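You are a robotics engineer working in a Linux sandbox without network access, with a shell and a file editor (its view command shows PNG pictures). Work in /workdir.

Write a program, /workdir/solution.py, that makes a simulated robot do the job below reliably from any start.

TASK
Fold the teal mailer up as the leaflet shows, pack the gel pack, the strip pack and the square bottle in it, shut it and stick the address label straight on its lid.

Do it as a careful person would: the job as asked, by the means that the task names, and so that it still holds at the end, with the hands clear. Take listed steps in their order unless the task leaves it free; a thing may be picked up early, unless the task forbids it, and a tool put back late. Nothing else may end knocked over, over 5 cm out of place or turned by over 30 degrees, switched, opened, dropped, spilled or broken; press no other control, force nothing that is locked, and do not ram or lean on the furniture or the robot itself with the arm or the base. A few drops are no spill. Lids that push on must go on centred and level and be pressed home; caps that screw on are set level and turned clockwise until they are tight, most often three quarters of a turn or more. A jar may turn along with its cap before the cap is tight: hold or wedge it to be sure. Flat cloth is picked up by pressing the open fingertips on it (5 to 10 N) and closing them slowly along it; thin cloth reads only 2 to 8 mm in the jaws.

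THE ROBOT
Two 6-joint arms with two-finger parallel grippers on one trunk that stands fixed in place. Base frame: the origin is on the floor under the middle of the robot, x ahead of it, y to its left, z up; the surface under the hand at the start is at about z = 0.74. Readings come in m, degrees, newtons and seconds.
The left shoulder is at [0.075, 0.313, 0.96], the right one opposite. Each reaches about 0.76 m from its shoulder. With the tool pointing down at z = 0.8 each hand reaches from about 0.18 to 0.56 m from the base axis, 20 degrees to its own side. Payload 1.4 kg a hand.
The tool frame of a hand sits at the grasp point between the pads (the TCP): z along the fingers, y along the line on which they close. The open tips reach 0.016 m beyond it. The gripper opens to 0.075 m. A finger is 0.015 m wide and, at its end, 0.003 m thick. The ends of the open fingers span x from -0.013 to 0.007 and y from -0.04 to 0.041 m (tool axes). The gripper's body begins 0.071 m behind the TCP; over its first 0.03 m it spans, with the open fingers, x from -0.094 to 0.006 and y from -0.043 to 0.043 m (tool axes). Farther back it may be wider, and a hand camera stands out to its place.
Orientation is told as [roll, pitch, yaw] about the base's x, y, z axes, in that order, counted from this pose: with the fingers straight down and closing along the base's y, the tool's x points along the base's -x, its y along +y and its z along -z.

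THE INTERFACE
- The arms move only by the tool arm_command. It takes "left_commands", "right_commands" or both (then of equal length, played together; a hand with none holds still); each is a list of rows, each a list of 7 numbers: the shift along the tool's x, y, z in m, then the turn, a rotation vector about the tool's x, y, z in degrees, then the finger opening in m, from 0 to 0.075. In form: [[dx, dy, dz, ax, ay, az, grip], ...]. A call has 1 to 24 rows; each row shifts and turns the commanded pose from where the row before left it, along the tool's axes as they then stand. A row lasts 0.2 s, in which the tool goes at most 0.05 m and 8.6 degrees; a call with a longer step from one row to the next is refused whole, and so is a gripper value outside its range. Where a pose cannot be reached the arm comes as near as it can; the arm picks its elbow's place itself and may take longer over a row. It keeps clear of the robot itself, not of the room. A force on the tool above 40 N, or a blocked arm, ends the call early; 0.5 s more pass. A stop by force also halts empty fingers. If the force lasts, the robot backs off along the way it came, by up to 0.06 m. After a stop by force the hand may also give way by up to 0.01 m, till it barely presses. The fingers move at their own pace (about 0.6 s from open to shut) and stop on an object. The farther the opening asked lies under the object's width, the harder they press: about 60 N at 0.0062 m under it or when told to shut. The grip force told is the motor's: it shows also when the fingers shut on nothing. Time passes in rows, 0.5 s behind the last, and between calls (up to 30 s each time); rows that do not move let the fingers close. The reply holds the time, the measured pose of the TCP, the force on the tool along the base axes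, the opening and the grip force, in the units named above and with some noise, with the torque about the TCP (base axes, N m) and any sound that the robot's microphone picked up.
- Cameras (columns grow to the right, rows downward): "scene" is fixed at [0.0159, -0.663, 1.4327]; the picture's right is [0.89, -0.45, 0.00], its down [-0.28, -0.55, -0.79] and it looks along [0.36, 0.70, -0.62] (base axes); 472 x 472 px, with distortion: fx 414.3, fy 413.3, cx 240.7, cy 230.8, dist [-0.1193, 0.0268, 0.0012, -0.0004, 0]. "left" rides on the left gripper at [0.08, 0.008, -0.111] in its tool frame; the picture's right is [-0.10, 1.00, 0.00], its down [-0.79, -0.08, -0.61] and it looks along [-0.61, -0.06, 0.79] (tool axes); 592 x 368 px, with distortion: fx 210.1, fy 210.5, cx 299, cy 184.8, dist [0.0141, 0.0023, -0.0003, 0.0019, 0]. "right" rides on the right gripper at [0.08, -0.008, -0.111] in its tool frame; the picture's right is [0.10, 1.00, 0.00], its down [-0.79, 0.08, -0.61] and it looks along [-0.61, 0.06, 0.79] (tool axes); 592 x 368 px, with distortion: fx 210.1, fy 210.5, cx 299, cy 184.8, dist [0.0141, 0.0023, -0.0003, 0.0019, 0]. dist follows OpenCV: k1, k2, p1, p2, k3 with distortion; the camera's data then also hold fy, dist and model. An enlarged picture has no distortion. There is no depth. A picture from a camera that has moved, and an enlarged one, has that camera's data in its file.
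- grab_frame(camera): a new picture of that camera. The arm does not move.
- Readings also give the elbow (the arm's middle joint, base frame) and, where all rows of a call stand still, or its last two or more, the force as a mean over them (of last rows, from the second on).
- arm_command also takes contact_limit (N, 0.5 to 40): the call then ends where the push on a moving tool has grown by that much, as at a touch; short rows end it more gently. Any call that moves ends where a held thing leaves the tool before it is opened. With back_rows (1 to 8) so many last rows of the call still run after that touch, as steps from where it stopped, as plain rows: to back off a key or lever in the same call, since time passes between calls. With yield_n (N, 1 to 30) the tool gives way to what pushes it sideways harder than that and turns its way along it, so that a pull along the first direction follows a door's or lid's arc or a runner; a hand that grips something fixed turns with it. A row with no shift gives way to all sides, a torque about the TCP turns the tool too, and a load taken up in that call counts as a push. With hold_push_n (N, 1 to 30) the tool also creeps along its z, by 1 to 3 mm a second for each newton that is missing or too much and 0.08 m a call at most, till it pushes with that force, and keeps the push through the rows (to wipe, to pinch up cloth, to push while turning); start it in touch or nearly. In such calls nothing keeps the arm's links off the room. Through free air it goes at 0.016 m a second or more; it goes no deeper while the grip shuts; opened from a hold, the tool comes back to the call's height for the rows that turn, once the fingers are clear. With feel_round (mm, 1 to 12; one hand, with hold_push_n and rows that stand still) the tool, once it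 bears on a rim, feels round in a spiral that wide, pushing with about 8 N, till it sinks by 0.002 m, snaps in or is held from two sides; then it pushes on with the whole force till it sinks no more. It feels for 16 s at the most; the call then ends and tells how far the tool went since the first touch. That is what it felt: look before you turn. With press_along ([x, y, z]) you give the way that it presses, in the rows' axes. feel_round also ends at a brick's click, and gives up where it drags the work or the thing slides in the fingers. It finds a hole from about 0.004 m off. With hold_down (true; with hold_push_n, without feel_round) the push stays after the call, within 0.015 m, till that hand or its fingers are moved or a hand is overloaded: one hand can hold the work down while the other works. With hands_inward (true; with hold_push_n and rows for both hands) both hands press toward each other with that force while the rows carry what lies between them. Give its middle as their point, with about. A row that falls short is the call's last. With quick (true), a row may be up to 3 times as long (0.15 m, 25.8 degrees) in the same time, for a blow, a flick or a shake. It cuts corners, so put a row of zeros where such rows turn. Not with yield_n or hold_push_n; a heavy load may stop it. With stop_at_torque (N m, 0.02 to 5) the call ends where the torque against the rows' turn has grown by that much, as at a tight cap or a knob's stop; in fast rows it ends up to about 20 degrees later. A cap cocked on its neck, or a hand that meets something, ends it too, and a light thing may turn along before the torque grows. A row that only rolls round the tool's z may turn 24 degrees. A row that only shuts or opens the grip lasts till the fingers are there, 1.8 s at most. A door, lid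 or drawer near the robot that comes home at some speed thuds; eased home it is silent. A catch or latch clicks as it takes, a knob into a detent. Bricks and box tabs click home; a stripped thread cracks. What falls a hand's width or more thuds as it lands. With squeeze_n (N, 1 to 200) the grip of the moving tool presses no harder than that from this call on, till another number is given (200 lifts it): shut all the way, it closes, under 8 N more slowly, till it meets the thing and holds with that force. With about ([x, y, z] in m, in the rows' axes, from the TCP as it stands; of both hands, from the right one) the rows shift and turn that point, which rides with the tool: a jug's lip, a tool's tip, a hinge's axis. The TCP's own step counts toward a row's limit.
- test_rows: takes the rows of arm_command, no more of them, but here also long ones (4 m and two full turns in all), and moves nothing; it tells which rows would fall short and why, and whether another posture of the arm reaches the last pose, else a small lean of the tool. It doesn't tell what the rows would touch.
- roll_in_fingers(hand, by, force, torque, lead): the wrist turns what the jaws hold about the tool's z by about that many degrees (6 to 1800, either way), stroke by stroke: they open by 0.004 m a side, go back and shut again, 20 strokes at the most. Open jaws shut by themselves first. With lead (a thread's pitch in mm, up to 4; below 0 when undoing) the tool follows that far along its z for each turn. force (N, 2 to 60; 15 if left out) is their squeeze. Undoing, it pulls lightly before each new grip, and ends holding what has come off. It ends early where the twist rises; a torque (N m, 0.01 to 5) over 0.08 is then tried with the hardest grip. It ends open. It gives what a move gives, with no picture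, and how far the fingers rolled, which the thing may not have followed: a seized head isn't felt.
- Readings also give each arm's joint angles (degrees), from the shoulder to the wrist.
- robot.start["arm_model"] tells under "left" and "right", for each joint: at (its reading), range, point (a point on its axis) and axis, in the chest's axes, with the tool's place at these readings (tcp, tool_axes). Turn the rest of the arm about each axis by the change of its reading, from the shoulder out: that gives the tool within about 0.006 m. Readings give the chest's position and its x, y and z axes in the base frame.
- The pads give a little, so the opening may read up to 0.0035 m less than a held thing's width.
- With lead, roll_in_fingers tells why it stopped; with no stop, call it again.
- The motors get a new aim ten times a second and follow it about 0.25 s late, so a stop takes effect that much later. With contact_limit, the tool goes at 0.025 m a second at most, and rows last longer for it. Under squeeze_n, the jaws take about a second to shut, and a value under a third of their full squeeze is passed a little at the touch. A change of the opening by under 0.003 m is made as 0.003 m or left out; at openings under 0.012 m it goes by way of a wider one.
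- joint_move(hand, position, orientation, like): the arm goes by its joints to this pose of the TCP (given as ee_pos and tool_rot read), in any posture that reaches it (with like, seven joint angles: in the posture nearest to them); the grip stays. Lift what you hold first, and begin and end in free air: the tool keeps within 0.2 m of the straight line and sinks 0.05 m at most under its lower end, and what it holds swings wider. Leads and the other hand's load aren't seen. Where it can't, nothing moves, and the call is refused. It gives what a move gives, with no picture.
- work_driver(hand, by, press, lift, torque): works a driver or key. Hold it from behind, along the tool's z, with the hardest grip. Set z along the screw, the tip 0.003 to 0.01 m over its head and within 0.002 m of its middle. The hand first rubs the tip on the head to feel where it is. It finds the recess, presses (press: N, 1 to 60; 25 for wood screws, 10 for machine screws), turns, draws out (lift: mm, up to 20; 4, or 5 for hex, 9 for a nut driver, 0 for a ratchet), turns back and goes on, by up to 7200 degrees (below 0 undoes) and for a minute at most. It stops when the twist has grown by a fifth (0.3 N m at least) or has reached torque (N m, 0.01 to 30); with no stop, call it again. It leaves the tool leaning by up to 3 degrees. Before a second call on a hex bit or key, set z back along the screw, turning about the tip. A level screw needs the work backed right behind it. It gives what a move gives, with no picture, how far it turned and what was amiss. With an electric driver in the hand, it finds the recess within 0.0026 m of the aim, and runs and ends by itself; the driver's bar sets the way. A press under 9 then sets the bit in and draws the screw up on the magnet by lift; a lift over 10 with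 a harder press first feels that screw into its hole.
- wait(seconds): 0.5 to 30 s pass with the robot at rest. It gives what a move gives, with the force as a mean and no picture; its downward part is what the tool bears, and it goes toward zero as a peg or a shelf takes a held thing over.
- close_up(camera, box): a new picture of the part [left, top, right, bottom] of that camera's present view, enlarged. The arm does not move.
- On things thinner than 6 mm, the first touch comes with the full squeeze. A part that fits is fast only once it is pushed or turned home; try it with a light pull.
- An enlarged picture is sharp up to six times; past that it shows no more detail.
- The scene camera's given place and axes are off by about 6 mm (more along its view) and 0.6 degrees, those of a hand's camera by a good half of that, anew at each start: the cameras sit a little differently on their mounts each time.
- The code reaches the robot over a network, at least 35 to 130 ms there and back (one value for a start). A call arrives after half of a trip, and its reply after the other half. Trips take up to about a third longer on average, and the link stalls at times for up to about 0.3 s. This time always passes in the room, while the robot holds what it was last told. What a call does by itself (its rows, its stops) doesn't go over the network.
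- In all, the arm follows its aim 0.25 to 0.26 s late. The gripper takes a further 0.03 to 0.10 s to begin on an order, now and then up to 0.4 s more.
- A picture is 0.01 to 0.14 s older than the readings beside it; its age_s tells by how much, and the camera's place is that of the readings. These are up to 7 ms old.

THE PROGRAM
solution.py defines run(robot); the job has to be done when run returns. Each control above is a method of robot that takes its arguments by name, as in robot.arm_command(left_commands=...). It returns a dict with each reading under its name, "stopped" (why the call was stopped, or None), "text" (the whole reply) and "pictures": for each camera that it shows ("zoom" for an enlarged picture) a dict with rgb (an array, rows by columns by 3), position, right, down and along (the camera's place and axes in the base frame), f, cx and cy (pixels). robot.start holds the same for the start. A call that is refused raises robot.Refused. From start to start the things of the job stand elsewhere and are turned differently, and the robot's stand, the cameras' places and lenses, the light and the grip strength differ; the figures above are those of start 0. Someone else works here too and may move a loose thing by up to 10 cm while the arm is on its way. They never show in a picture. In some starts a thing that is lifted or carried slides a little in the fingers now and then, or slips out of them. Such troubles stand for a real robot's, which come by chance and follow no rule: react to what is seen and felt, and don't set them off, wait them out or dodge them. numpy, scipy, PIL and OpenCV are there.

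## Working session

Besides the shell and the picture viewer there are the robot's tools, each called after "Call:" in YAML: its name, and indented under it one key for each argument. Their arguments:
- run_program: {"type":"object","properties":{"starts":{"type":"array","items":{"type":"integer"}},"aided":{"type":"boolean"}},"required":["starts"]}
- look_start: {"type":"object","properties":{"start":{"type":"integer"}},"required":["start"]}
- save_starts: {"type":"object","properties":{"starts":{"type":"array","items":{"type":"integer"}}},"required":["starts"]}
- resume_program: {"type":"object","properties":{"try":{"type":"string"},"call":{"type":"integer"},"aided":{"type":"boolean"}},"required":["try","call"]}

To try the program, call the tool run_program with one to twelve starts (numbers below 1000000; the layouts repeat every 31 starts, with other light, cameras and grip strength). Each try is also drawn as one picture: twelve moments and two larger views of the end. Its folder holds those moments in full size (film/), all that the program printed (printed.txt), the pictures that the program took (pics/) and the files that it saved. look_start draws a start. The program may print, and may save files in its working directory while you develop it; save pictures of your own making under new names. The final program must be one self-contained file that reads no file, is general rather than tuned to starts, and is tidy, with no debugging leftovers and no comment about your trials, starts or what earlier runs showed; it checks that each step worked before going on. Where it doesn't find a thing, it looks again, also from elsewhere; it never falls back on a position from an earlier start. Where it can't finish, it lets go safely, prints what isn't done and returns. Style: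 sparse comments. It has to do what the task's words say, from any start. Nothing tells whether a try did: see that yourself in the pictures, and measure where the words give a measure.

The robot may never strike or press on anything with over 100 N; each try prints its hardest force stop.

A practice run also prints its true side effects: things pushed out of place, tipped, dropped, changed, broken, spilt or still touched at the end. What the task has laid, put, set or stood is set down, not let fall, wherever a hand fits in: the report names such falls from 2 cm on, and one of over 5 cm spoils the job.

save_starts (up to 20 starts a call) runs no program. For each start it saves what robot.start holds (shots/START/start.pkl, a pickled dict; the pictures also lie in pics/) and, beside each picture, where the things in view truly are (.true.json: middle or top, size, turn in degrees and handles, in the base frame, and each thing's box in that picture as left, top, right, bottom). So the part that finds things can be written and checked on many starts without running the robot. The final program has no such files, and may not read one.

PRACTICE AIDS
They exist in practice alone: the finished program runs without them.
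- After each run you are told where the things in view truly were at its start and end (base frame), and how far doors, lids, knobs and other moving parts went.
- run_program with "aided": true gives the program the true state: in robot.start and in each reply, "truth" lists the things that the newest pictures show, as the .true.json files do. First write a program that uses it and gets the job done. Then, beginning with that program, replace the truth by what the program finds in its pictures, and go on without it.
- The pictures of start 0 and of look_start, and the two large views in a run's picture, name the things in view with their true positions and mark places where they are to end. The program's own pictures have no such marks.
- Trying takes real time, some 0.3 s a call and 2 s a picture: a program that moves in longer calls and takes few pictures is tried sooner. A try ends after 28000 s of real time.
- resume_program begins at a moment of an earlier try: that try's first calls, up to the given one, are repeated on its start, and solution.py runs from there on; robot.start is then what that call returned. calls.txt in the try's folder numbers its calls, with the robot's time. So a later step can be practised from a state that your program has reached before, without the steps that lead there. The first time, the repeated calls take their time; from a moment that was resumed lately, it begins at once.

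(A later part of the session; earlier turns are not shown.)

```bash
cd /workdir && cat src/c_model.py src/c_room.py src/d_sight.py
```

```text
# ---------------------------------------------------------------- the mailer
# Its frame: origin under the middle of the floor, x to the right, y toward the lid.

HALF = 1.5


def mirrored(half):
    return half + [(-x, y) for x, y in half[::-1]]


def die_cut():
    """name -> (parent, point on the crease, outward direction, outline) in the flat blank."""
    ear = [(95, 56.8), (139.5, 56.8), (143.3, 61), (143.3, 93), (119, 107.3), (95, 109)]
    wing = [(87, 114.3), (92, 114.7), (100, 117.3), (110, 124.5), (120, 135), (128.5, 146.5), (135, 157),
            (135, 191.7), (87, 208.8)]
    flap = [(81.8, 216), (81.8, 246), (80, 254.5), (75.4, 260.7), (69.2, 265), (61, 267)]
    panels = {'floor': (None, (0, 0), (0, 0), mirrored([(98.3, -54), (98.3, 54)])),
              'front': ('floor', (0, -54), (0, -1), mirrored([(95, -111.3), (95, -54)])),
              'back': ('floor', (0, 54), (0, 1), mirrored([(95, 54), (95, 112)])),
              'lid': ('back', (0, 112), (0, 1), mirrored([(87, 112), (87, 216)])),
              'flap': ('lid', (0, 216), (0, 1), mirrored(flap))}
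    for s in (1, -1):
        parts = {'front ear': ('front', 95, [(x, -y) for x, y in ear[::-1]]),
                 'back ear': ('back', 95, ear),
                 'wing': ('lid', 87, wing),
                 'outer': ('floor', 98.3, [(98.3, -55), (156.3, -55), (156.3, 55), (98.3, 55)]),
                 'top': (('outer', s), 156.3, [(156.3, -51), (163, -50.7), (163, 50.7), (156.3, 51)]),
                 'inner': (('top', s), 163, [(163, -50.7), (218.1, -48.4), (218.1, 48.4), (163, 50.7)])}
        for name, (parent, at, outline) in parts.items():
            panels[name, s] = parent, (s * at, 0), (s, 0), [(s * x, y) for x, y in outline[::s]]
    return {name: (parent, vec(*at, HALF), vec(*out, 0), np.array([(*p, HALF) for p in outline]))
            for name, (parent, at, out, outline) in panels.items()}


PANELS = die_cut()
NAMES = list(PANELS)
CREASES = NAMES[1:]


def frames(angles):
    """Where the folds take each panel, in the mailer's frame."""
    out = {'floor': np.eye(4)}
    for name in CREASES:
        parent, at, outward, _ = PANELS[name]
        out[name] = out[parent] @ about(at, vec(outward[1], -outward[0], 0) * angles.get(name, 0))
    return out


def cut_edges(step=4.0):
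    """Points along the cut edges: panel index, place and outward direction."""
    found = []
    for k, (name, (_, _, _, outline)) in enumerate(PANELS.items()):
        for a, b in zip(outline, np.roll(outline, -1, 0)):
            n, d = int(np.linalg.norm(b - a) / step), unit(b - a)
            out = vec(d[1], -d[0], 0)
            for t in (np.arange(n) + 0.5) / max(n, 1):
                p = a + t * (b - a)
                joined = any(cv2.pointPolygonTest(o[3][:, :2].astype('f4'), tuple((p + out / 2)[:2]), False) >= 0
                             for o in PANELS.values())
                notch, tab = name == 'front' and abs(p[0]) < 12, abs(p[0]) > 218 and 16 < abs(p[1]) < 40
                if not (joined or notch or tab):
                    found.append((k, p, out))
    for s in (1, -1):
        for t in (1, -1):
            for y in (21, 26, 31, 36):
                found += [(0, vec(s * 88.8, t * y, HALF), s * X), (0, vec(s * 93.6, t * y, HALF), -s * X)]
            found += [(0, vec(s * 91.2, t * 16.8, HALF), t * Y), (0, vec(s * 91.2, t * 39.6, HALF), -t * Y)]
    for a in (30, 60, 90, 120, 150):
        found.append((1, vec(10.4 * cos(a), 10.4 * sin(a) - 111.3, HALF), -vec(cos(a), sin(a), 0)))
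    return [np.array(column) for column in zip(*found)]


EDGE_PANEL, EDGE_AT, EDGE_OUT = cut_edges()


def panel_points(outline, step=6.0):
    rim = [a + t * (b - a) for a, b in zip(outline, np.roll(outline, -1, 0))
           for t in np.arange(0, 1, step / np.linalg.norm(b - a))]
    low, high = outline.min(0), outline.max(0)
    inside = [(x, y, HALF) for x in np.arange(low[0] + 4, high[0], 9) for y in np.arange(low[1] + 4, high[1], 9)
              if cv2.pointPolygonTest(outline[:, :2].astype('f4'), (x, y), False) > 0]
    return np.array(rim + inside)


POINTS = {name: panel_points(panel[3]) for name, panel in PANELS.items()}


# ---------------------------------------------------------------- room for the hands

NOTHING = np.zeros((0, 3))


def block(xs, ys, zs):
    return np.array([(x, y, z) for x in xs for y in ys for z in zs], float)


def solid(T, size, step=10.0):
    """Points that fill a cuboid."""
    return apply(T, block(*(np.linspace(-s / 2, s / 2, int(s / step) + 2) for s in size)))


CASING = [block((-94, 6), (-48, 48), (-117, -80)), block((-76, -12), (-32, 32), (-215, -117)),
          block((66, 100), (-22, 22), (-150, -115)), block((-20, 70), (-8, 8), (-140, -120))]
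FINGER_CUTS = [block((x, 6), (0, t), (z,)) for z, x, t in ((0, -6, 3), (-22, -24, 8), (-45, -48, 18), (-62, -92, 27),
                                                           (-80, -94, 28))]
FINGER = [np.vstack(pair) for pair in zip(FINGER_CUTS, FINGER_CUTS[1:])]
CASING_FACES, FINGER_FACES = ([np.unique(ConvexHull(part).equations.round(6), axis=0) for part in parts]
                              for parts in (CASING, FINGER))
CASING_POINTS = np.unique(np.vstack([(p[:, None] + p).reshape(-1, 3) / 2 for p in CASING]), axis=0)
BULK, BULK_RADII = np.array([(87, -8, -136), (-44, -6, -195), (-37, -2, -59)]), vec(31, 52, 88)


def fingers(width):
    return [(part + Y * width / 2) * (1, s, 1) for s in (1, -1) for part in FINGER]


def hand_points(T, width):
    return apply(T, np.vstack([CASING_POINTS] + fingers(width)))


def outside(faces, p):
    return min((p @ H[:, :3].T + H[:, 3]).max(1).min() for H in faces) if len(p) else 50.0


def hand_gaps(T, width, points):
    """How far the nearest of the points lies from the gripper's casing and from its fingers."""
    p = apply(inv(T), points)
    p = p[(abs(p - (0, 0, -105)) < (130, 90, 140)).all(1)]
    near = p[(p[:, 2] > -100) & (p[:, 0] < 30)]
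    return (outside(CASING_FACES, p[p[:, 2] < -50]),
            outside(FINGER_FACES, np.c_[near[:, 0], abs(near[:, 1]) - width / 2, near[:, 2]]))


def link_points(side, T):
    """Points along the middle of the wrist's motor, the wrist and the forearm."""
    q = inverse(side, T)[0]
    out, wrist = vec(cos(q[0]), sin(q[0]), 0), apply(T, WRIST - TIP)
    pitch = q[1] + q[2] + q[3] - 180
    knuckle = wrist + DROP * (out * sin(pitch) + Z * cos(pitch))
    elbow = vec(60, 300 * side, 960) + out * (20 + UPPER * sin(q[1])) + Z * UPPER * cos(q[1])
    motor = wrist + 65 * (out * cos(pitch) - Z * sin(pitch))
    return np.vstack([np.linspace(motor, wrist, 3), (wrist + knuckle) / 2, np.linspace(knuckle, elbow, 8)])


class Posture:
    """An arm as an obstacle."""

    def __init__(self, side, T, width):
        self.T, self.width, self.points, self.links = T, width, hand_points(T, width), link_points(side, T)

    def gap(self, other):
        gaps = [np.linalg.norm(self.links[:, None] - other.links, axis=2).min() - 100]
        for a, b in ((self, other), (other, self)):
            gaps += [*hand_gaps(a.T, a.width, b.points), np.linalg.norm(a.points[:, None] - b.links, axis=2).min() - 52]
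        return min(gaps)

    def link_gap(self, points):
        return np.linalg.norm(self.links[:7, None] - points[::3], axis=2).min(initial=90) - 40

    def table_gap(self):
        z = self.points[:, 2] - TABLE
        upper = apply(inv(self.T), self.points)[:, 2] < -30
        return min(z[upper].min(), self.links[:, 2].min() - TABLE - 45)

    def trunk_gap(self):
        x, y, z = apply(self.T, BULK).T
        gaps = [np.linalg.norm(np.maximum(v, 0), axis=0) + np.minimum(v.max(0), 0)
                for v in (np.array([x - 150, z - 845]), np.array([x - 100, abs(abs(y) - 300) - 40, z - 962]))]
        return (np.minimum(*gaps) - BULK_RADII).min()


def search(misses, usual, spread, tries=24):
    """The values within the spread that miss least, with a slight liking for the usual ones."""
    usual, spread = np.array(usual, float), np.array(spread, float)

    def residuals(u):
        return np.r_[misses(usual + u * spread), 0.25 * u]

    def cost(u):
        return np.square(residuals(u)).sum()

    best = np.zeros(len(usual))
    if cost(best) > 0.02:
        best = least_squares(residuals, best, jac=lambda u: slopes(residuals, u), bounds=(-1, 1), max_nfev=10,
                             ftol=0.02).x
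    if cost(best) > 1:
        guess = min(np.random.default_rng(0).uniform(-0.8, 0.8, (tries, len(usual))), key=cost)
        best = min(best, least_squares(residuals, guess, jac=lambda u: slopes(residuals, u), bounds=(-1, 1),
                                       max_nfev=10, ftol=0.02).x, key=cost)
    return usual + best * spread


def slopes(function, x, step=0.03):
    here = function(x)
    return np.array([function(x + d) - here for d in np.eye(len(x)) * step]).T / step


# ---------------------------------------------------------------- seeing

def given_pose(picture):
    u, _, v = np.linalg.svd(np.array([picture['right'], picture['down'], picture['along']]).T)
    return pose(np.array(picture['position']) * 1000, u @ v)


def sample(image, uv):
    uv = np.clip(uv, -50, 5000).astype('f4')
    grid = uv if uv.ndim == 3 else uv[None]
    out = cv2.remap(image, grid[..., 0], grid[..., 1], cv2.INTER_LINEAR, borderMode=cv2.BORDER_REPLICATE)
    return out if uv.ndim == 3 else out[0]


class Shot:
    def __init__(self, camera, picture, body):
        self.camera, self.picture = camera, picture
        self.rgb = np.asarray(picture['rgb'], 'f4')
        r, g, b = cv2.split(self.rgb)
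        self.teal = g - r - np.maximum(0, b - g)
        self.light = (r + g + b) / 3
        self.card = (cv2.blur(self.teal, (3, 3)) > 0.2 * cv2.blur(g, (3, 3)) + 3).astype('f4')
        self.vote = self.card - ((r > 1.1 * b) & (self.light > 80))
        self.given = given_pose(picture)
        self.hands = {arm.name: (arm.read, arm.width) for arm in (body.left, body.right)}
        self.T = self.given

    def project(self, points, T=None):
        c = self.picture
        d = apply(inv(self.T if T is None else T), points)
        z = np.maximum(d[..., 2], 1)
        x, y = d[..., 0] / z, d[..., 1] / z
        k1, k2, p1, p2, _ = c.get('dist', [0] * 5)
        r2 = np.minimum(x * x + y * y, 3.5)
        g = 1 + k1 * r2 + k2 * r2 * r2
        return np.stack([c['f'] * (x * g + 2 * p1 * x * y + p2 * (r2 + 2 * np.minimum(x * x, 4))) + c['cx'],
                         c.get('fy', c['f']) * (y * g + p1 * (r2 + 2 * np.minimum(y * y, 4)) + 2 * p2 * x * y)
                         + c['cy']], -1)

    def rays(self, uv):
        c = self.picture
        K = np.array([[c['f'], 0, c['cx']], [0, c.get('fy', c['f']), c['cy']], [0, 0, 1]])
        xy = cv2.undistortPoints(np.asarray(uv, float).reshape(-1, 1, 2), K, np.array(c.get('dist', [0.0] * 5)))[:, 0]
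        return np.c_[xy, np.ones(len(xy))] @ self.T[:3, :3].T

    def on_level(self, uv, z):
        d = self.rays(uv)
        return self.T[:3, 3] + d * ((z - self.T[2, 3]) / d[:, 2:])

    def overlap(self, place, folds):
        """How well the mailer, placed and folded like this, would cover the teal in the picture and not the table."""
        mask = np.zeros(self.teal.shape, 'u1')
        for name, T in frames(folds).items():
            corners = apply(place @ T, PANELS[name][3])
            if apply(inv(self.T), corners)[:, 2].min() > 20:
                cv2.fillConvexPoly(mask, np.round(self.project(corners)).astype('i4'), 1)
        return (self.vote * mask).sum() / max(self.card.sum(), 0.05 * mask.size)

    def within(self, uv, border=4):
        h, w = self.teal.shape
        return (uv[..., 0] > border) & (uv[..., 0] < w - border) & (uv[..., 1] > border) & (uv[..., 1] < h - border)


def through_card(eye, points, placed, own):
    """Which points are hidden from the eye by another panel."""
    hidden = np.zeros(len(points), bool)
    for k, name in enumerate(NAMES):
        back = inv(placed[k])
        e, p = apply(back, eye), apply(back, points)
        t = (HALF - e[2]) / (p[:, 2] - e[2] + 1e-9)
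        hit = e[:2] + t[:, None] * (p - e)[:, :2]
        corners = PANELS[name][3][:, :2]
        along = unit(np.roll(corners, -1, 0) - corners)
        normal = np.c_[along[:, 1], -along[:, 0]]
        inside = (hit @ normal.T - (corners * normal).sum(1)).max(1) < 2
        hidden |= inside & (t > 0) & (t < 1) & (own != k)
    return hidden


class Sight:
    """Keeps one estimate of the joint offsets, the camera mounts, the mailer's place and its folds."""
    BIAS = {'left': slice(0, 6), 'right': slice(6, 12)}
    MOUNT = {'left': slice(12, 18), 'right': slice(18, 24), 'scene': slice(24, 30)}
    PLACE, FOLDS, SIZE = slice(30, 36), slice(36, 52), 52
    PLAY = vec(0.17, 0.1, 0.15, 0.2, 0.12, 0.25)

    def __init__(self, robot, body):
        self.robot, self.body = robot, body
        self.x = np.zeros(self.SIZE)
        spread = [1, 1, 1, 2, 2, 2.5] * 2 + [3, 3, 3, 0.4, 0.4, 0.4] * 2 + [7, 7, 12, 0.7, 0.7, 0.7] + [0.01] * 22
        self.P = np.diag(np.square(spread))
        self.mount = {name: inv(getattr(body, name).read) @ given_pose(robot.start['pictures'][name]) for name in SIDE}

    def place_of(self, x):
        px, py, yaw, lift, *tilt = x[self.PLACE]
        return flat(px, py, yaw, TABLE + lift) @ pose(R=turn((*tilt, 0)))

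    @property
    def place(self):
        return self.place_of(self.x)

    @property
    def folds(self):
        return dict(zip(CREASES, self.x[self.FOLDS]))

    def reset(self, i, value, spread):
        self.P[i, :] = self.P[:, i] = 0
        self.x[i], self.P[i, i] = value, spread ** 2

    def expect(self, name, angle, spread):
        self.reset(self.FOLDS.start + CREASES.index(name), angle, spread)

    def expect_place(self, T, spread):
        for k, (value, scale) in enumerate(((T[0, 3], 1), (T[1, 3], 1), (bearing(T[:, 0]), 0.5))):
            self.reset(self.PLACE.start + k, value, spread * scale)

    def camera_of(self, shot, x, play=0):
        m = x[self.MOUNT[shot.camera]]
        fix = pose(m[:3], turn(m[3:]))
        if shot.camera == 'scene':
            return shot.given @ fix
        hand = getattr(self.body, shot.camera).to_true(shot.hands[shot.camera][0], x[self.BIAS[shot.camera]] + play)
        return hand @ self.mount[shot.camera] @ fix

    def shoot(self, camera, box=None):
        if box is None:
            picture = self.robot.grab_frame(camera=camera)['pictures'][camera]
        else:
            picture = self.robot.close_up(camera=camera, box=[int(v) for v in box])['pictures']['zoom']
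        shot = Shot(camera, picture, self.body)
        shot.T = self.camera_of(shot, self.x)
        return shot

    def zoom(self, camera, points, margin=8):
        """An enlarged picture around these points."""
        whole = Shot(camera, self.robot.start['pictures'][camera], self.body)
        uv = whole.project(points, self.camera_of(whole, self.x))
        size = np.array(whole.teal.shape[::-1])
        low, high = np.clip(uv.min(0) - margin, 0, size), np.clip(uv.max(0) + margin, 0, size)
        span = size * max(((high - low) / size).max(), 0.17)
        if span[0] > 0.85 * size[0]:
            return self.shoot(camera)
        corner = np.clip((low + high - span) / 2, 0, size - span)
        return self.shoot(camera, [*corner, *(corner + span)])

    def hand_mask(self, shot, grow=5):
        mask = np.zeros(shot.teal.shape, 'u1')
        for name, (read, width) in shot.hands.items():
            T = getattr(self.body, name).to_true(read)
            for k, part in enumerate(CASING + fingers(width)):
                points = apply(T, part)
                if (name != shot.camera or k not in (1, 2, 3)) and apply(inv(shot.T), points)[:, 2].min() > 5:
                    cv2.fillConvexPoly(mask, cv2.convexHull(np.clip(shot.project(points), -3e3, 3e3).astype('i4')), 1)
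        return cv2.dilate(mask, np.ones((grow, grow), 'u1')).astype('f4')

    def keep(self, x, P):
        self.x, self.P = x[:self.SIZE].copy(), P[:self.SIZE, :self.SIZE].copy()
        for name in SIDE:
            getattr(self.body, name).bias = self.x[self.BIAS[name]].copy()

    def see_fingertips(self, arm):
        """Finds how the camera sits on its mount from the tips of the open fingers."""
        tips = np.array([(4.5, s * (arm.width / 2 + 1), 0) for s in (1, -1)])
        shot = self.zoom(arm.name, apply(arm.at, tips), 30)
        level = np.percentile(shot.rgb[..., 1], 70)
        dark = cv2.morphologyEx((cv2.blur(shot.rgb[..., 1], (3, 3)) < 0.6 * level).astype('u1'), cv2.MORPH_OPEN,
                                np.ones((5, 5), 'u1'))
        _, blobs = cv2.connectedComponents(dark)
        seen = []
        for tip in tips:
            end, root = shot.project(apply(arm.at, [tip, tip + (-4, np.sign(tip[1]) * 3, -28)]))
            u, v = np.clip(root, 0, np.array(dark.shape[::-1]) - 1).astype(int)
            pixels = np.argwhere(blobs == blobs[v, u])[:, ::-1]
            reach = pixels @ unit(end - root)
            seen.append(pixels[reach > reach.max() - 3].mean(0) + 2 * unit(end - root))
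            if not dark[v, u] or np.linalg.norm(seen[-1] - end) > 0.085 * shot.picture['f']:
                return False

        def miss(x):
            return (shot.project(apply(arm.to_true(arm.read, x[self.BIAS[arm.name]]), tips),
                                 self.camera_of(shot, x)) - seen).ravel() / 1.5

        J = np.array([(miss(self.x + d) - miss(self.x)) * 100 for d in np.eye(self.SIZE) / 100]).T
        S = np.linalg.inv(J @ self.P @ J.T + np.eye(4))
        if miss(self.x) @ S @ miss(self.x) > 25:
            return False
        gain = self.P @ J.T @ S
        self.keep(self.x - gain @ miss(self.x), self.P - gain @ J @ self.P)
        return True

    def find_blank(self, shots):
        """Searches the whole table for the flat blank; returns the share of it that was seen."""
        cell = 5.0
        gx, gy = np.meshgrid(np.arange(-150, 1100, cell), np.arange(-750, 750, cell), indexing='ij')
        votes, count = np.zeros(gx.shape, 'f4'), np.zeros(gx.shape, 'f4')
        for shot in shots:
            uv = shot.project(np.dstack([gx, gy, 0 * gx + TABLE]))
            vote = sample(shot.vote, uv) * shot.within(uv)
            votes, count = votes + vote, count + abs(vote)
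        votes /= np.maximum(count, 1)
        best = 0, None
        for yaw in range(0, 360, 3):
            stencil = np.zeros((113, 113), 'f4')
            for panel in PANELS.values():
                corners = (panel[3] @ turn(Z * yaw).T)[:, 1::-1] / cell + 56
                cv2.fillConvexPoly(stencil, np.round(corners).astype('i4'), 1)
            _, score, _, (j, i) = cv2.minMaxLoc(cv2.matchTemplate(votes, stencil / stencil.sum(), cv2.TM_CCORR))
            if score > best[0]:
                best = score, flat(gx[i + 56, 0], gy[0, j + 56], yaw)
        if best[1] is not None:
            self.expect_place(best[1], 20)
        return best[0]

    def panels_of(self, x):
        place = self.place_of(x)
        return np.array([place @ T for T in frames(dict(zip(CREASES, x[self.FOLDS]))).values()])

    def match_edges(self, shot, placed, reach):
        """Pairs visible points of the cut edges with edges in the picture."""
        eye = shot.T[:3, 3]
        T = placed[EDGE_PANEL]
        world = np.einsum('nij,nj->ni', T[:, :3, :3], EDGE_AT) + T[:, :3, 3]
        face = np.sign(((eye - world) * T[:, :3, 2]).sum(1))[:, None] * HALF
        local, world = EDGE_AT + face * Z, world + face * T[:, :3, 2]
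        out = np.einsum('nij,nj->ni', T[:, :3, :3], EDGE_OUT)
        uv = shot.project(world)
        along = shot.project(world + np.cross(T[:, :3, 2], out)) - uv
        n = unit(np.c_[along[:, 1], -along[:, 0]])
        n *= np.sign(((shot.project(world + out) - uv) * n).sum(1))[:, None]
        ok = shot.within(uv) & ~through_card(eye, world, placed, EDGE_PANEL) & (sample(shot.masked, uv) < 0.5)
        steps = np.arange(-reach, reach + 0.1, 0.5)
        line, d = uv[:, None] + n[:, None] * steps[:, None], n[:, None]
        drop = sample(shot.teal, line - d) - sample(shot.teal, line + d)
        fair = (sample(shot.card, line - 2.5 * d) > 0.5) & (sample(shot.card, line + 2.5 * d) < 0.5) \
            & (sample(shot.masked, line + 2 * d) < 0.5) & shot.within(line)
        k = (drop * fair * (1 - 0.4 * abs(steps) / reach)).argmax(1)
        peak = (drop * fair)[np.arange(len(k)), k]
        w = np.maximum(drop - peak[:, None] / 2, 0) * (abs(steps - steps[k][:, None]) < 2)
        found = uv + n * ((w * steps).sum(1) / (w.sum(1) + 1e-9))[:, None]
        shown = ok.sum()
        ok &= peak > 8
        return EDGE_PANEL[ok], local[ok], found[ok], n[ok], shown

    def fit(self, shots, reaches=(10, 7, 5, 3, 3)):
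        """Fits the estimate to the pictures; returns the share of the visible outline that agrees."""
        size = self.SIZE + 6 * len(shots)
        x = prior = np.r_[self.x, np.zeros(size - self.SIZE)]
        weight = np.diag(np.r_[np.zeros(self.SIZE), np.tile(self.PLAY, len(shots)) ** -2.0])
        weight[:self.SIZE, :self.SIZE] = np.linalg.inv(self.P)

        def cameras(x):
            return [self.camera_of(shot, x, play) for shot, play in zip(shots, x[self.SIZE:].reshape(-1, 6))]

        def misses(eyes, placed):
            out = []
            for shot, eye, (k, local, found, n, _) in zip(shots, eyes, pairs):
                world = np.einsum('nij,nj->ni', placed[k, :3, :3], local) + placed[k, :3, 3]
                out.append(((shot.project(world, eye) - found) * n).sum(1))
            return np.concatenate(out)

        for shot, eye in zip(shots, cameras(x)):
            shot.T = eye
            shot.masked = self.hand_mask(shot)
        for reach in reaches:
            eyes, placed = cameras(x), self.panels_of(x)
            for shot, eye in zip(shots, eyes):
                shot.T = eye
            pairs = [self.match_edges(shot, placed, reach) for shot in shots]
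            r = misses(eyes, placed)
            J = np.array([(misses(eyes, self.panels_of(x + d)) if self.PLACE.start <= i < self.SIZE else
                           misses(cameras(x + d), placed)) - r for i, d in enumerate(np.eye(size) / 100)]).T * 100
            step = np.zeros(size)
            for scale in (reach, reach / 2, reach / 4, reach / 5):
                w = 1 / (1 + ((r + J @ step) / scale) ** 2) / (0.6 * reach) ** 2
                H = weight + J.T @ (J * w[:, None])
                step = -np.linalg.solve(H, weight @ (x - prior) + J.T @ (w * r))
            x = x + step
        for shot, eye in zip(shots, cameras(x)):
            shot.T = eye
        share = (abs(r + J @ step) < 1.5).sum() / max(40, sum(pair[4] for pair in pairs))
        if share > 0.4:
            self.keep(x, np.linalg.inv(H))
        return share
```

```bash
cd /workdir && cat src/e_job.py
```

```text
# ---------------------------------------------------------------- planning moves

def hand(p, yaw, lean=0.0, toward=None):
    """Fingertips at p, the sloping side of the fingers toward yaw, the tips leaning toward a bearing."""
    toward = yaw if toward is None else toward
    return pose(p, turn(vec(sin(toward), -cos(toward), 0) * lean) @ turn(Z * yaw) @ DOWN)


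def sided(s, T):
    """A hand's pose in the mailer's frame, mirrored where s is -1."""
    return np.diag([s, 1, 1, 1]) @ T @ np.diag([1, s, 1, 1])


def backed(T, d):
    return T @ pose((0, 0, -d))


def joint_line(arm, A, B):
    a, b = inverse(arm.side, A)[0], inverse(arm.side, B)[0]
    n = int(max(np.linalg.norm(A[:3, 3] - B[:3, 3]) / 28, abs(a - b).max() / 12)) + 1
    swept = [forward(arm.side, a + t * (b - a)) for t in np.arange(1, n) / n]
    straight = [pose(p, T) for p, T in zip(np.linspace(A[:3, 3], B[:3, 3], n + 1)[1:], swept)]
    return (straight if all(arm.room(T) > 1 for T in straight) else swept) + [B]


class Mover:
    # The room wanted: to joint limits, the table, the trunk, things from casing and fingers, and the other arm.
    ROOM = vec(6, 12, 20, 12, 5, 20)
    edge = 0.0

    def __init__(self, robot):
        self.robot = robot
        self.body = Body(robot)
        self.left, self.right = self.body.left, self.body.right
        self.sight = Sight(robot, self.body)
        self.things, self.cards = {}, {}

    def other(self, arm):
        return self.left if arm is self.right else self.right

    def go(self, arm, *path, **options):
        return self.body.move({arm: list(path)}, **options)

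    def rest_pose(self, arm):
        return hand((300, 290 * arm.side, 940), -45 * arm.side, 25)

    def way(self, v, s=1):
        return self.sight.place[:3, :3] @ (vec(*v) * (s, 1, 1))

    def card(self, changes):
        """Points on each panel after these changes to the folds and the place."""
        folds = {**self.sight.folds, **changes}
        place = folds.pop('place', self.sight.place)
        key = tuple(folds.values())
        if key not in self.cards:
            if len(self.cards) > 300:
                self.cards.clear()
            self.cards[key] = {name: apply(T, POINTS[name]) for name, T in frames(folds).items()}
        return {name: apply(place, points) for name, points in self.cards[key].items()}

    def obstacles(self, changes):
        return {name: p[p[:, 2] > TABLE + 8] for name, p in {**self.card(changes), **self.things}.items()}

    def crowding(self, changes):
        """How far the mailer would fall short of room to the things, the trunk and the table's edge."""
        card = np.vstack(list(self.card(changes).values()))[::3]
        gaps = [cKDTree(points).query(card, distance_upper_bound=60)[0].min() for points in self.things.values()]
        gaps += [card[:, 0].min() - 150, apply(changes['place'], block((-70, 70), (-54, 54), (0,)))[:, 0].min() - self.edge + 15]
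        return np.maximum(0, 1 - np.array(gaps) / 25)

    def postures(self, arm, aim=None):
        """Where the arm is and, if it pushes, where it is commanded to be."""
        aim = aim or Aim(arm.goal, arm.grip, arm.push)
        poses = [aim.T] + ([bent(arm.side, aim.T, aim.push)] if np.linalg.norm(aim.push) > 3 else [])
        return [Posture(arm.side, T, aim.grip) for T in poses]

    def room(self, scenes):
        """The room of each hand in each scene (arm -> aim); an arm that is left out stays where it is."""
        present, found = {arm: self.postures(arm) for arm in (self.left, self.right)}, []
        for scene in scenes:
            placed = {**present, **{arm: self.postures(arm, aim) for arm, aim in scene.items()}}
            apart = min(a.gap(b) for a in placed[self.left] for b in placed[self.right])
            parts = self.obstacles({k: v for aim in scene.values() for k, v in aim.folds.items()})
            for arm, aim in scene.items():
                me = placed[arm][0]
                firm, soft = (np.vstack([NOTHING] + [p for name, p in parts.items() if (name in aim.touch) == touched])
                              for touched in (False, True))
                casing, finger = hand_gaps(aim.T, aim.grip, firm)
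                found.append((min(arm.room(p.T) for p in placed[arm]), me.table_gap(),
                              min(p.trunk_gap() for p in placed[arm]),
                              min(casing, hand_gaps(aim.T, aim.grip, soft)[0], me.link_gap(firm), me.link_gap(soft)),
                              finger, apart))
        return np.array(found)

    def wants(self, scenes):
        """How far the scenes fall short of the room wanted."""
        flips = 0
        for arm in (self.left, self.right):
            joints = [inverse(arm.side, scene[arm].T)[0][5] for scene in scenes if arm in scene]
            flips += (abs(np.diff(joints)) > 170).sum()
        moved = [self.crowding(aim.folds) for scene in scenes for aim in scene.values() if 'place' in aim.folds]
        return np.r_[np.ravel(moved), np.maximum(0, 1 - self.room(scenes) / self.ROOM).ravel(), 10.0 * flips]

    def plan(self, make, usual, spread, choices=((),)):
        """Values near the usual ones, after one of the choices, for which the scenes from make have room."""
        def cost(choice, values):
            return np.square(self.wants(make(*choice, *values))).sum()

        found = []
        for choice in sorted(choices, key=lambda choice: cost(choice, usual)):
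            values = search(lambda values: self.wants(make(*choice, *values)), usual, spread)
            found.append((cost(choice, values), (*choice, *values)))
            if found[-1][0] < 0.3:
                break
        best = min(found)[1]
        least = self.room(make(*best)).min(0)
        log('plan', make.__name__, np.round(best), least.round(), min(found)[0], why(self, make(*best)))
        if (least < (0, -2, -5, -4, -4, -8)).any():
            raise Failure('the hands have no room')
        return best

    def plan_scenes(self, make, *ranges):
        return make(*self.plan(make, *ranges))

    def route(self, arm, T, grip):
        """A clear way from where the hand is to T."""
        A, best = arm.goal, (np.inf, None)
        for rise, out in [(0, 0)] + [(r, o) for o in (0, 70, 150) for r in (30, 70, 120, 180, 240)]:
            tops = [pose((*E[:2, 3], max(E[2, 3], min(A[2, 3], T[2, 3]) + rise)), E) for E in (A, T)]
            tops = [shifted(E, (-out / 3, out * arm.side, 0)) for E in tops] if rise else []
            stops = [A, *tops, T]
            aims = [Aim(E, grip) for P, Q in zip(stops, stops[1:]) for E in joint_line(arm, P, Q)]
            cost = (rise + out) / 500 + 3 * np.square(self.wants([{arm: aim} for aim in aims])[:-7]).sum()
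            if cost < best[0]:
                best = cost, aims
            if best[0] < 0.3 + rise / 500:
                break
        if best[0] > 2:
            log('route', arm.name, best[0], self.room([{arm: aim} for aim in best[1]]).min(0).round())
        return best[1]

    def travel(self, arm, aim, *then, **options):
        if arm.strayed:
            self.body.jump(arm, arm.at)
        return self.go(arm, *self.route(arm, aim.T, aim.grip), *then, **options)

    def park(self, arm):
        self.travel(arm, Aim(self.rest_pose(arm), arm.grip), speed=200)

    def survey(self):
        arms = self.left, self.right
        self.body.move({arm: [Aim(self.rest_pose(arm), 0)] for arm in arms}, speed=200)
        shots = [self.sight.shoot(camera) for camera in ('scene', 'left', 'right')]
        log('blank', self.sight.find_blank(shots))
        for shot in shots:
            log('fit', self.sight.fit([shot], (24, 18, 12, 8, 5, 3, 3)))
        for arm in arms:
            self.calibrate(arm)

    def calibrate(self, arm):
        centre, s, tips = apply(self.sight.place, (0, 40, 0)), arm.side, False
        ahead = bearing(centre - (60, 300 * s, 0))
        for back, height, yaw, lean, toward in ((60, 110, 0, 25, 0), (30, 70, -60, 25, -40), (10, 60, 0, 15, 0),
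                                                (50, 70, 70, 25, 50)):
            p = centre + (-back * cos(ahead), -back * sin(ahead), height)
            T = hand(p, ahead + s * yaw, lean, ahead + s * toward)
            while arm.room(T) < 5:
                T = shifted(T, (-10 * cos(ahead), -10 * sin(ahead), 0))
            self.go(arm, Aim(T, 0 if tips else 75), rest=1)
            tips = tips or self.sight.see_fingertips(arm)
            log('calib', tips, self.sight.fit([self.sight.shoot(arm.name)], (14, 10, 6, 4, 3)))
        self.go(arm, Aim(self.rest_pose(arm), 0))
```

```bash
cd /workdir && cat src/f_fold.py
```

```text
# ---------------------------------------------------------------- folding

def family(name):
    """A panel and all that hangs on it."""
    return [name] + [n for child in CREASES if PANELS[child][0] == name for n in family(child)]


def side_parts(s):
    return family(('outer', s)) + [('front ear', s), ('back ear', s)]


class Pinch:
    """Where the fingertips hold a panel: this far along its crease and from it, slanting toward the crease's end."""

    def __init__(self, name, flip, along, radius, slant):
        _, at, out, _ = PANELS[name]
        side = abs(np.cross(out, Z))
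        z = -out * cos(slant) - side * sin(slant)
        self.name, self.flip, self.along, self.radius, self.slant = name, flip, along, radius, slant
        double = name[0] == 'outer'
        self.local = pose(at + side * along + out * radius + double * 3.3 * Z, np.c_[np.cross(flip * Z, z), flip * Z, z])
        self.touch = side_parts(name[1]) if double else family(name)

    def aim(self, place, folds, grip=0, press=0, back=0):
        T = backed(place @ frames(folds)[self.name] @ self.local, back)
        return Aim(T, grip, -Z * press, {**folds, 'place': place}, () if grip else self.touch)

    def seen(self, sight, T):
        """The pinch that a hand at T really has."""
        parent, at, out, _ = PANELS[self.name]
        side = abs(np.cross(out, Z))
        T = inv(sight.place @ frames(sight.folds)[parent]) @ T
        p = T[:3, 3] - at
        return Pinch(self.name, self.flip, p @ side, np.hypot(p @ out, p[2]), -np.degrees(np.arcsin(T[:3, 2] @ side)))


def tipped(place, angle):
    """The mailer tipped up about its front crease."""
    return place @ about(vec(0, -54, 0), X * angle)


class Folder(Mover):
    def arm_at(self, s):
        return self.right if s > 0 else self.left

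    def look(self, *arms, moved=0):
        if moved:
            self.sight.expect_place(self.sight.place, moved)
        shots = [self.sight.zoom('scene', np.vstack(list(self.card({}).values())), 8 + moved / 2)]
        shots += [self.sight.shoot(arm.name) for arm in arms]
        share = self.sight.fit(shots, [r for r in (30, 24, 18) if r < 2 * moved] + [14, 10, 6, 4, 3])
        log('look', share, err(self))
        return share

    def let_go(self, arm, width=36, back=45):
        self.go(arm, Aim(arm.goal, arm.grip), Aim(arm.goal, width), rest=2)
        self.go(arm, backed(arm.goal, back))

    def follow(self, arm, aim_at, stops, effort, most):
        """Goes through the stops against a crease, each time with as much more effort as the last step lacked.

        The aims' pushes are those for each newton of effort along the way.
        """
        for stop in stops:
            aim = aim_at(stop)
            ahead = unit((aim.T - aim_at(stop - 1).T)[:3, 3])
            aim.push *= effort
            self.go(arm, aim, speed=90)
            lag = (arm.goal - arm.at)[:3, 3] @ ahead
            effort = float(np.clip(effort + 0.9 * arm.stiffness(ahead) * lag, 0.5, most))
            if stop == stops[-1]: log('follow', stop, lag, effort, state(self, arm))
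        return effort

    def steer(self, arm, aim_at, stops, effort, most):
        """Goes through the stops against a crease, with as much push as it takes to get to each.

        The aims' pushes give the way in which the effort is expected.
        """
        aside = np.zeros(3)
        for stop in stops:
            for attempt in range(7):
                aim = aim_at(stop)
                ahead = unit(aim.push)
                aim.push = ahead * effort + aside
                self.go(arm, aim, speed=70)
                lag = (aim_at(stop).T - arm.at)[:3, 3]
                more, behind = 0.8 * arm.push_for(lag), lag @ ahead
                effort = float(np.clip(effort + more @ ahead + 0.3 * attempt * (behind > 3), 0, most))
                aside += more - ahead * (more @ ahead)
                aside *= min(1, most / 2 / (np.linalg.norm(aside) + 1e-9))
                if behind < 3.5 and np.linalg.norm(lag - behind * ahead) < 4:
                    break
            log('steer', stop, attempt, self.sight.place[:3, :3].T @ lag, effort, self.sight.place[:3, :3].T @ aside)
            if behind > 7:
                raise Failure('a crease does not give')
            aside /= 2
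        return effort

    def fold_front(self):
        """Takes the front wall where it overhangs the table, and folds it far enough for it to stay up."""
        arm, start = self.left, self.sight.place

        def taking(pinch):
            top = shifted(pinch.aim(start, {'front': 45}).T, self.way((0, -5, -5)))
            across = self.way((0, 1, 1)) * sin(45)
            low = shifted(top, across * 35 - Z * 48)
            return [Aim(backed(low, 55), 75), Aim(low, 75), Aim(shifted(top, across * 18), 40), Aim(top, 0)]

        def cranking(flip, along, slant, x, y, yaw):
            pinch = Pinch('front', flip, along, 30, slant)
            deep = Pinch('front', flip, along - 6, 40, slant)
            over = deep.aim(flat(x, y, yaw), {'front': 156}, press=16)
            over.T = shifted(over.T, Z * 12)
            return [{arm: aim} for aim in (taking(pinch)[-1], deep.aim(flat(x, y, yaw), {'front': 80}), over)]

        flip, along, slant, *there = self.plan(cranking, (-30, -8, self.edge + 80, -40, -45), (25, 15, 80, 100, 35),
                                               ((1,), (-1,)))
        pinch, there = Pinch('front', flip, along, 30, slant), flat(*there)
        aims = taking(pinch)
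        self.travel(arm, *aims[:2])
        self.go(arm, *aims[2:], speed=60, rest=3)
        start = start @ pose(Y * 15)
        self.go(arm, *[pinch.aim(start, {'front': a}, press=6) for a in (45, 60, 75)], speed=80, rest=1)
        self.sight.expect_place(start, 15)
        self.sight.expect('front', 70, 8)
        self.look(self.right, moved=15)
        pinch = pinch.seen(self.sight, arm.at)
        log('pinch', pinch.along, pinch.radius, pinch.slant)
        self.go(arm, *[pinch.aim(blend(self.sight.place, there, t), {'front': 70}, press=2) for t in np.linspace(0, 1, 6)])
        self.go(arm, *[pinch.aim(there, {'front': a}, press=8 + max(0, a - 110) / 5) for a in np.linspace(80, 156, 9)], rest=1)
        self.sight.expect_place(there, 5)
        snap(self, 'over', arm=arm)
        self.robot.wait(seconds=30)
        self.go(arm, *[pinch.aim(there, {'front': a}, press=(a - 80) / 6) for a in range(145, 84, -10)])
        self.let_go(arm)
        self.sight.expect('front', 85, 8)
        self.park(arm)
        self.look(self.left, self.right, moved=6)

    def fold_back(self):
        """One hand lifts the mailer by its front wall; the other takes the lid and folds the back wall with it."""
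        left, right, start, front = self.left, self.right, self.sight.place, self.sight.folds['front']

        def stages(flip, along, slant, lid_slant, *there):
            wall, lid, place = Pinch('front', flip, along, 30, slant), Pinch('lid', -1, -72, 28, lid_slant), flat(*there)
            raised = tipped(shifted(place, Z * 35), 22)
            return wall, lid, [
                {right: wall.aim(start, {'front': front}, 40)},
                {right: wall.aim(raised, {'front': 52}), left: lid.aim(raised, {'front': 52}, 60)},
                {right: Aim(self.rest_pose(right), 0), left: lid.aim(place, {'back': 132, 'lid': -6}, press=10)}]

        def lifting(*values):
            return stages(*values)[2]

        def holding(side, x, y, yaw, lean, toward):
            held = Aim(place @ hand((x, y, 3), side + yaw, lean, toward), 0, -Z * 15)
            return [{right: held, left: lid.aim(place, {'back': back})} for back in (45, 95)]

        values = self.plan(lifting, (45, 10, -62, *start[:2, 3], bearing(start[:, 0])), (30, 25, 12, 50, 60, 25),
                           ((1,), (-1,)))
        (wall, lid, scenes), place = stages(*values), flat(*values[-3:])
        held = holding(*self.plan(holding, (40, 10, 0, 28, 90), (30, 15, 30, 8, 40), ((0,), (180,))))[0][right]
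        raised = shifted(place, Z * 35)
        self.travel(right, wall.aim(start, {'front': front}, 40, back=50), scenes[0][right])
        self.go(right, wall.aim(start, {'front': front}), rest=3)
        self.go(right, wall.aim(shifted(start, Z * 15), {'front': 55}), wall.aim(raised, {'front': 45}),
                wall.aim(raised, {'front': 30}), rest=4, speed=100)
        self.sight.expect_place(place, 5)
        shots = [self.sight.zoom('scene', np.vstack(list(self.card(scenes[1][left].folds).values())), 30),
                 self.sight.shoot('left')]
        tilt = max(range(0, 46, 2), key=lambda t: sum(shot.overlap(tipped(raised, t), {'front': 30 + t}) for shot in shots))
        taking = lid.aim(tipped(raised, tilt), {}, 60)
        self.things['shown'] = np.vstack(list(self.card(taking.folds).values()))
        self.travel(left, Aim(backed(taking.T, 85), 60))
        del self.things['shown']
        self.go(left, taking, Aim(taking.T, 0), rest=3, speed=100)
        self.body.move({right: [wall.aim(tipped(place, 16), {'front': front})],
                        left: [lid.aim(tipped(place, 16), {})]}, speed=80, rest=1)
        self.let_go(right)
        self.travel(right, Aim(backed(held.T, 60), 0))
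        snap(self, 'down', ('scene',), arm=left)
        self.body.move({right: [Aim(shifted(held.T, Z * 20), 0), Aim(held.T, 0, -Z * 4), held],
                        left: [lid.aim(tipped(place, 16), {})] + [lid.aim(place, {'back': 40})] * 2}, speed=80)
        snap(self, 'held', ('scene',), arm=left)

        def folding(back, steep=False):
            aim = lid.aim(place, {'back': back, 'lid': min(0, (115 - back) / 3)})
            slope = max(160, back + 20) if steep else back
            aim.push = self.way((0, -sin(slope), cos(slope))) / cos(slope - back)
            return aim

        effort = self.follow(left, folding, (58, 76, 92), 2, 9)
        self.follow(left, lambda back: folding(back, True), (92,), effort, 9)
        self.sight.expect('back', 90, 5)
        self.go(right, Aim(right.goal, 0), backed(right.goal, 70))
        self.park(right)
        self.follow(left, lambda back: folding(back, True), (108, 122, 134, 134), effort, 11)
        snap(self, 'over', ('scene',), arm=left)
        self.robot.wait(seconds=15)
        self.go(left, *[lid.aim(place, {'back': back}, press=8) for back in range(120, 89, -10)], rest=1)
        self.sight.expect('back', 88, 6)
        self.sight.expect('lid', 0, 5)
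        self.look(right, moved=12)
        self.grip = lid.seen(self.sight, left.at)
        log('pinch', self.grip.along, self.grip.radius, self.grip.slant)

    def holding(self, place, press=12, lift=0, back=90):
        """The hand that holds the lid or a finished side wall presses the mailer on the table."""
        folds = {'back': back, 'lid': 0} if self.grip.name == 'lid' else {self.grip.name: 90}
        aim = self.grip.aim(shifted(place, Z * lift), folds)
        aim.push = -press * place[:3, :3] @ (0, cos(back), sin(back))
        return aim

    def ear_aim(self, place, s, t, angle, lean, yaw, toward, last_yaw, last_toward):
        wall, share = 'back' if t > 0 else 'front', np.clip(angle / 160, 0, 1)
        spoke, ahead = (vec(cos(a), -t * sin(a), 0) for a in (angle, angle + 90))
        leaning = about(vec(0, t * 54, HALF), X * t * (self.sight.folds[wall] - 90))
        p = vec(95, t * 54, 22) + (36 + max(0, -angle) / 4) * spoke - 7 * ahead
        p[1] = apply(leaning, p)[1]
        T = place @ sided(s, hand(p, yaw + share * (last_yaw - yaw), lean, toward + share * (last_toward - toward)))
        name = wall + ' ear', s
        return Aim(T, 0, place[:3, :3] @ (ahead * (s, 1, 1)), {name: max(-28, angle)}, (name, wall) if angle > -40 else ())

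    def ear_scenes(self, place, s, t, *stance):
        aims = [self.ear_aim(place, s, t, angle, *stance) for angle in (-52, 30, 100, 155)]
        return [{self.arm_at(s): aim} for aim in [Aim(backed(aims[0].T, 45), 0, folds=aims[0].folds)] + aims]

    def fold_ear(self, s, t):
        arm, place = self.arm_at(s), self.sight.place

        def sweeping(*stance):
            return self.ear_scenes(place, s, t, *stance)

        stance = self.plan(sweeping, self.EAR_STANCES[t], (14, 40, 40, 40, 40))
        scenes = sweeping(*stance)
        self.travel(arm, scenes[0][arm], Aim(scenes[1][arm].T, 0))
        effort = 1
        self.follow(arm, lambda angle: self.ear_aim(place, s, t, angle, *stance), (-10, 25, 60, 95, 125, 150, 150), effort, 5)
        snap(self, 'ear', (arm.name,), arm=arm)
        self.robot.wait(seconds=5)
        back = [self.ear_aim(place, s, t, angle, *stance).T for angle in (125, 95, 65)]
        self.go(arm, *back, backed(back[-1], 50))
        self.sight.expect(('back ear' if t > 0 else 'front ear', s), 85, 10)
        snap(self, 'ear', (arm.name,), arm=arm)

    def right_front(self, s):
        """Pushes the front wall upright, so that its ear lies low enough for the side wall to close over it."""
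        arm, place = self.arm_at(s), self.sight.place

        def pushing(x, yaw, lean, toward):
            return [{arm: Aim(place @ sided(s, hand((x, y, z), yaw, lean, toward)), 0, self.way((0, push, 0)), touch=touch)}
                    for y, z, push, touch in ((-80, 85, 0, ()), (-80, 38, 0, ()), (-57, 38, 2, ('front', ('front ear', s))))]

        above, before, pushed = (scene[arm] for scene in self.plan_scenes(pushing, (70, 0, 15, 130), (20, 40, 15, 50)))
        self.travel(arm, above, before)
        self.go(arm, pushed, speed=60, rest=3)
        snap(self, 'pushed', (arm.name,), arm=arm)
        self.go(arm, before, above)
        snap(self, 'left', (arm.name,), arm=arm)

    EAR_STANCES = {-1: (28, 0, 160, 0, 150), 1: (38, 0, 180, 0, 145)}

    # The inner fingertip's x and z, the hand's roll and opening, and the folds of the outer wall and the rest.
    ROLL = np.array([(234, 12, 38, 0, 0, 0), (205, 10, 42, 0, 8, 4), (196, 30, 42, 0, 16, 12), (164, 50, 36, 0, 35, 25),
                     (130, 68, 30, 40, 58, 25), (100, 74, 24, 62, 88, 20), (76, 73, 22, 62, 90, 60),
                     (52, 68, 20, 62, 90, 85), (54, 48, 12, 55, 90, 110), (62, 30, 4, 44, 90, 135),
                     (70, 19, 0, 35, 90, 150), (87, 30, 0, 16, 90, 178)], float)

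    def side_aim(self, place, s, stage, y, pitch):
        x, z, roll, grip, outer, rest = (np.interp(stage, 10 * np.arange(len(self.ROLL)), c) for c in self.ROLL.T)
        R = turn(Y * roll) @ turn(X * pitch * min(1, stage / 40)) @ turn(Z * 90) @ DOWN
        T = place @ sided(s, pose(vec(x, y, z) + turn(Y * roll) @ X * grip / 2, R))
        push = vec(-s, 0, 0) if stage < 65 else vec(-s / 2, 0, -1) if stage < 75 else -Z
        return Aim(T, grip, place[:3, :3] @ push, {('outer', s): outer, ('top', s): rest / 2, ('inner', s): rest / 2},
                   side_parts(s))

    def side_scenes(self, place, s, *stance):
        return [{self.arm_at(s): self.side_aim(place, s, stage, *stance)} for stage in (0, 40, 70, 110)]

    def roll_side(self, s):
        arm, holder, place = self.arm_at(s), self.arm_at(-s), self.sight.place

        def rolling(*stance):
            return self.side_scenes(place, s, *stance)

        def aim_at(stage):
            return self.side_aim(place, s, stage, *stance)

        stance = self.plan(rolling, (0, 30), (12, 15))
        self.travel(arm, Aim(shifted(aim_at(0).T, Z * 30), 0), aim_at(0).T)
        self.go(holder, self.holding(place, 0, 55 if self.grip.name == 'lid' else 35), rest=1)
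        snap(self, 'lifted', ('scene', arm.name), arm=arm)
        self.go(arm, aim_at(10).T, speed=80)
        self.go(holder, self.holding(place, 0), self.holding(place))
        snap(self, 'under', (arm.name,), arm=arm)
        for first in (20, 30, 30):
            effort = self.follow(arm, aim_at, range(first, 81, 10), 1.5, 8)
            self.follow(arm, aim_at, (90, 100), effort, 3.5)
            snap(self, 'rolled', (arm.name,), arm=arm)
            if self.latch_side(arm, s, aim_at(100).T, aim_at(110).T, stance[1]):
                return
            self.travel(arm, Aim(shifted(aim_at(20).T, Z * 20), 0))
        raise Failure('a side wall does not click home')

    def latch_side(self, arm, s, low, high, pitch):
        """Squeezes the double wall, rising so that its tabs ride over the floor, and presses them into their slots."""
        clicks = self.body.clicks
        for _ in range(3):
            self.go(arm, Aim(low, 35))
            self.go(arm, Aim(high, 14), speed=14)
            self.go(arm, Aim(high, 0), rest=3)
            snap(self, 'shut', (arm.name,), arm=arm)
            if arm.width < 10.5:
                break
        for name in side_parts(s):
            self.sight.expect(name, 90, 2)
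        top = self.sight.place @ sided(s, pose((94.5, 0, 61), turn(X * pitch) @ turn(Z * 90) @ DOWN))
        self.go(arm, Aim(high, 36), rest=2)
        self.go(arm, Aim(shifted(top, Z * 16), 36), Aim(shifted(top, Z * 16), 0), rest=2)
        self.go(arm, Aim(shifted(top, Z * 5), 0), Aim(top, 0, -Z * 1.5), Aim(top, 0, -Z * 3), Aim(top, 0, -Z * 5), speed=25, rest=2)
        log('clicks', self.body.clicks - clicks)
        self.go(arm, shifted(top, Z * 20))
        snap(self, 'pressed', (arm.name,), arm=arm)
        return self.body.clicks > clicks

    def side_work(self, place, s, pitch, leaning=90):
        holder = self.arm_at(-s)
        return [{**scene, holder: self.holding(place, back=back)} for back, scenes in (
            (90, self.side_scenes(place, s, 0, pitch)[::3]),
            (leaning, self.ear_scenes(place, s, 1, *self.EAR_STANCES[1])[1::3])) for scene in scenes]

    def take_side(self, s):
        """The hand takes its finished side wall, and the other hand lets go."""
        arm, place = self.arm_at(s), self.sight.place

        def taking(along, slant):
            pinch = Pinch(('outer', s), 1, along, 32, slant)
            return [{arm: pinch.aim(place, {('outer', s): 90}, 36, back=back)} for back in (45, 0)]

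        along, slant = self.plan(taking, (-5, -25), (15, 20))
        self.travel(arm, *[scene[arm] for scene in taking(along, slant)])
        self.grip = Pinch(('outer', s), 1, along, 32, slant)
        self.go(arm, self.holding(place, 0), self.holding(place, 0), rest=2)
        self.go(arm, self.holding(place))
        snap(self, 'taken', (arm.name,), arm=arm)
        self.let_go(self.other(arm), 40, 85)
        self.park(self.other(arm))

    def fold_side(self, s):
        arm, holder, start = self.arm_at(s), self.arm_at(-s), self.sight.place
        leaning = 76 if self.grip.name == 'lid' else 90

        def working(pitch, *there):
            return self.side_work(flat(*there), s, pitch, leaning)

        place = flat(*self.plan(working, (30, self.edge + 85, -20 * s, -90 + 15 * s), (15, 50, 140, 25))[1:])
        self.go(holder, *[self.holding(blend(start, place, t), 0, 6) for t in np.linspace(0, 1, 6)], rest=1)
        self.go(holder, self.holding(place, 2), self.holding(place), self.holding(place, back=leaning), rest=1)
        self.sight.expect_place(place, 8)
        self.sight.expect('back', min(leaning, 87), 6)
        self.look(arm, moved=8)
        save(self, f'held{s}')
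        for t in (-1, 1):
            self.fold_ear(s, t)
        self.go(holder, self.holding(self.sight.place), rest=1)
        self.sight.expect('back', 90, 4)
        save(self, f'ears{s}')
        self.right_front(s)
        self.roll_side(s)
```

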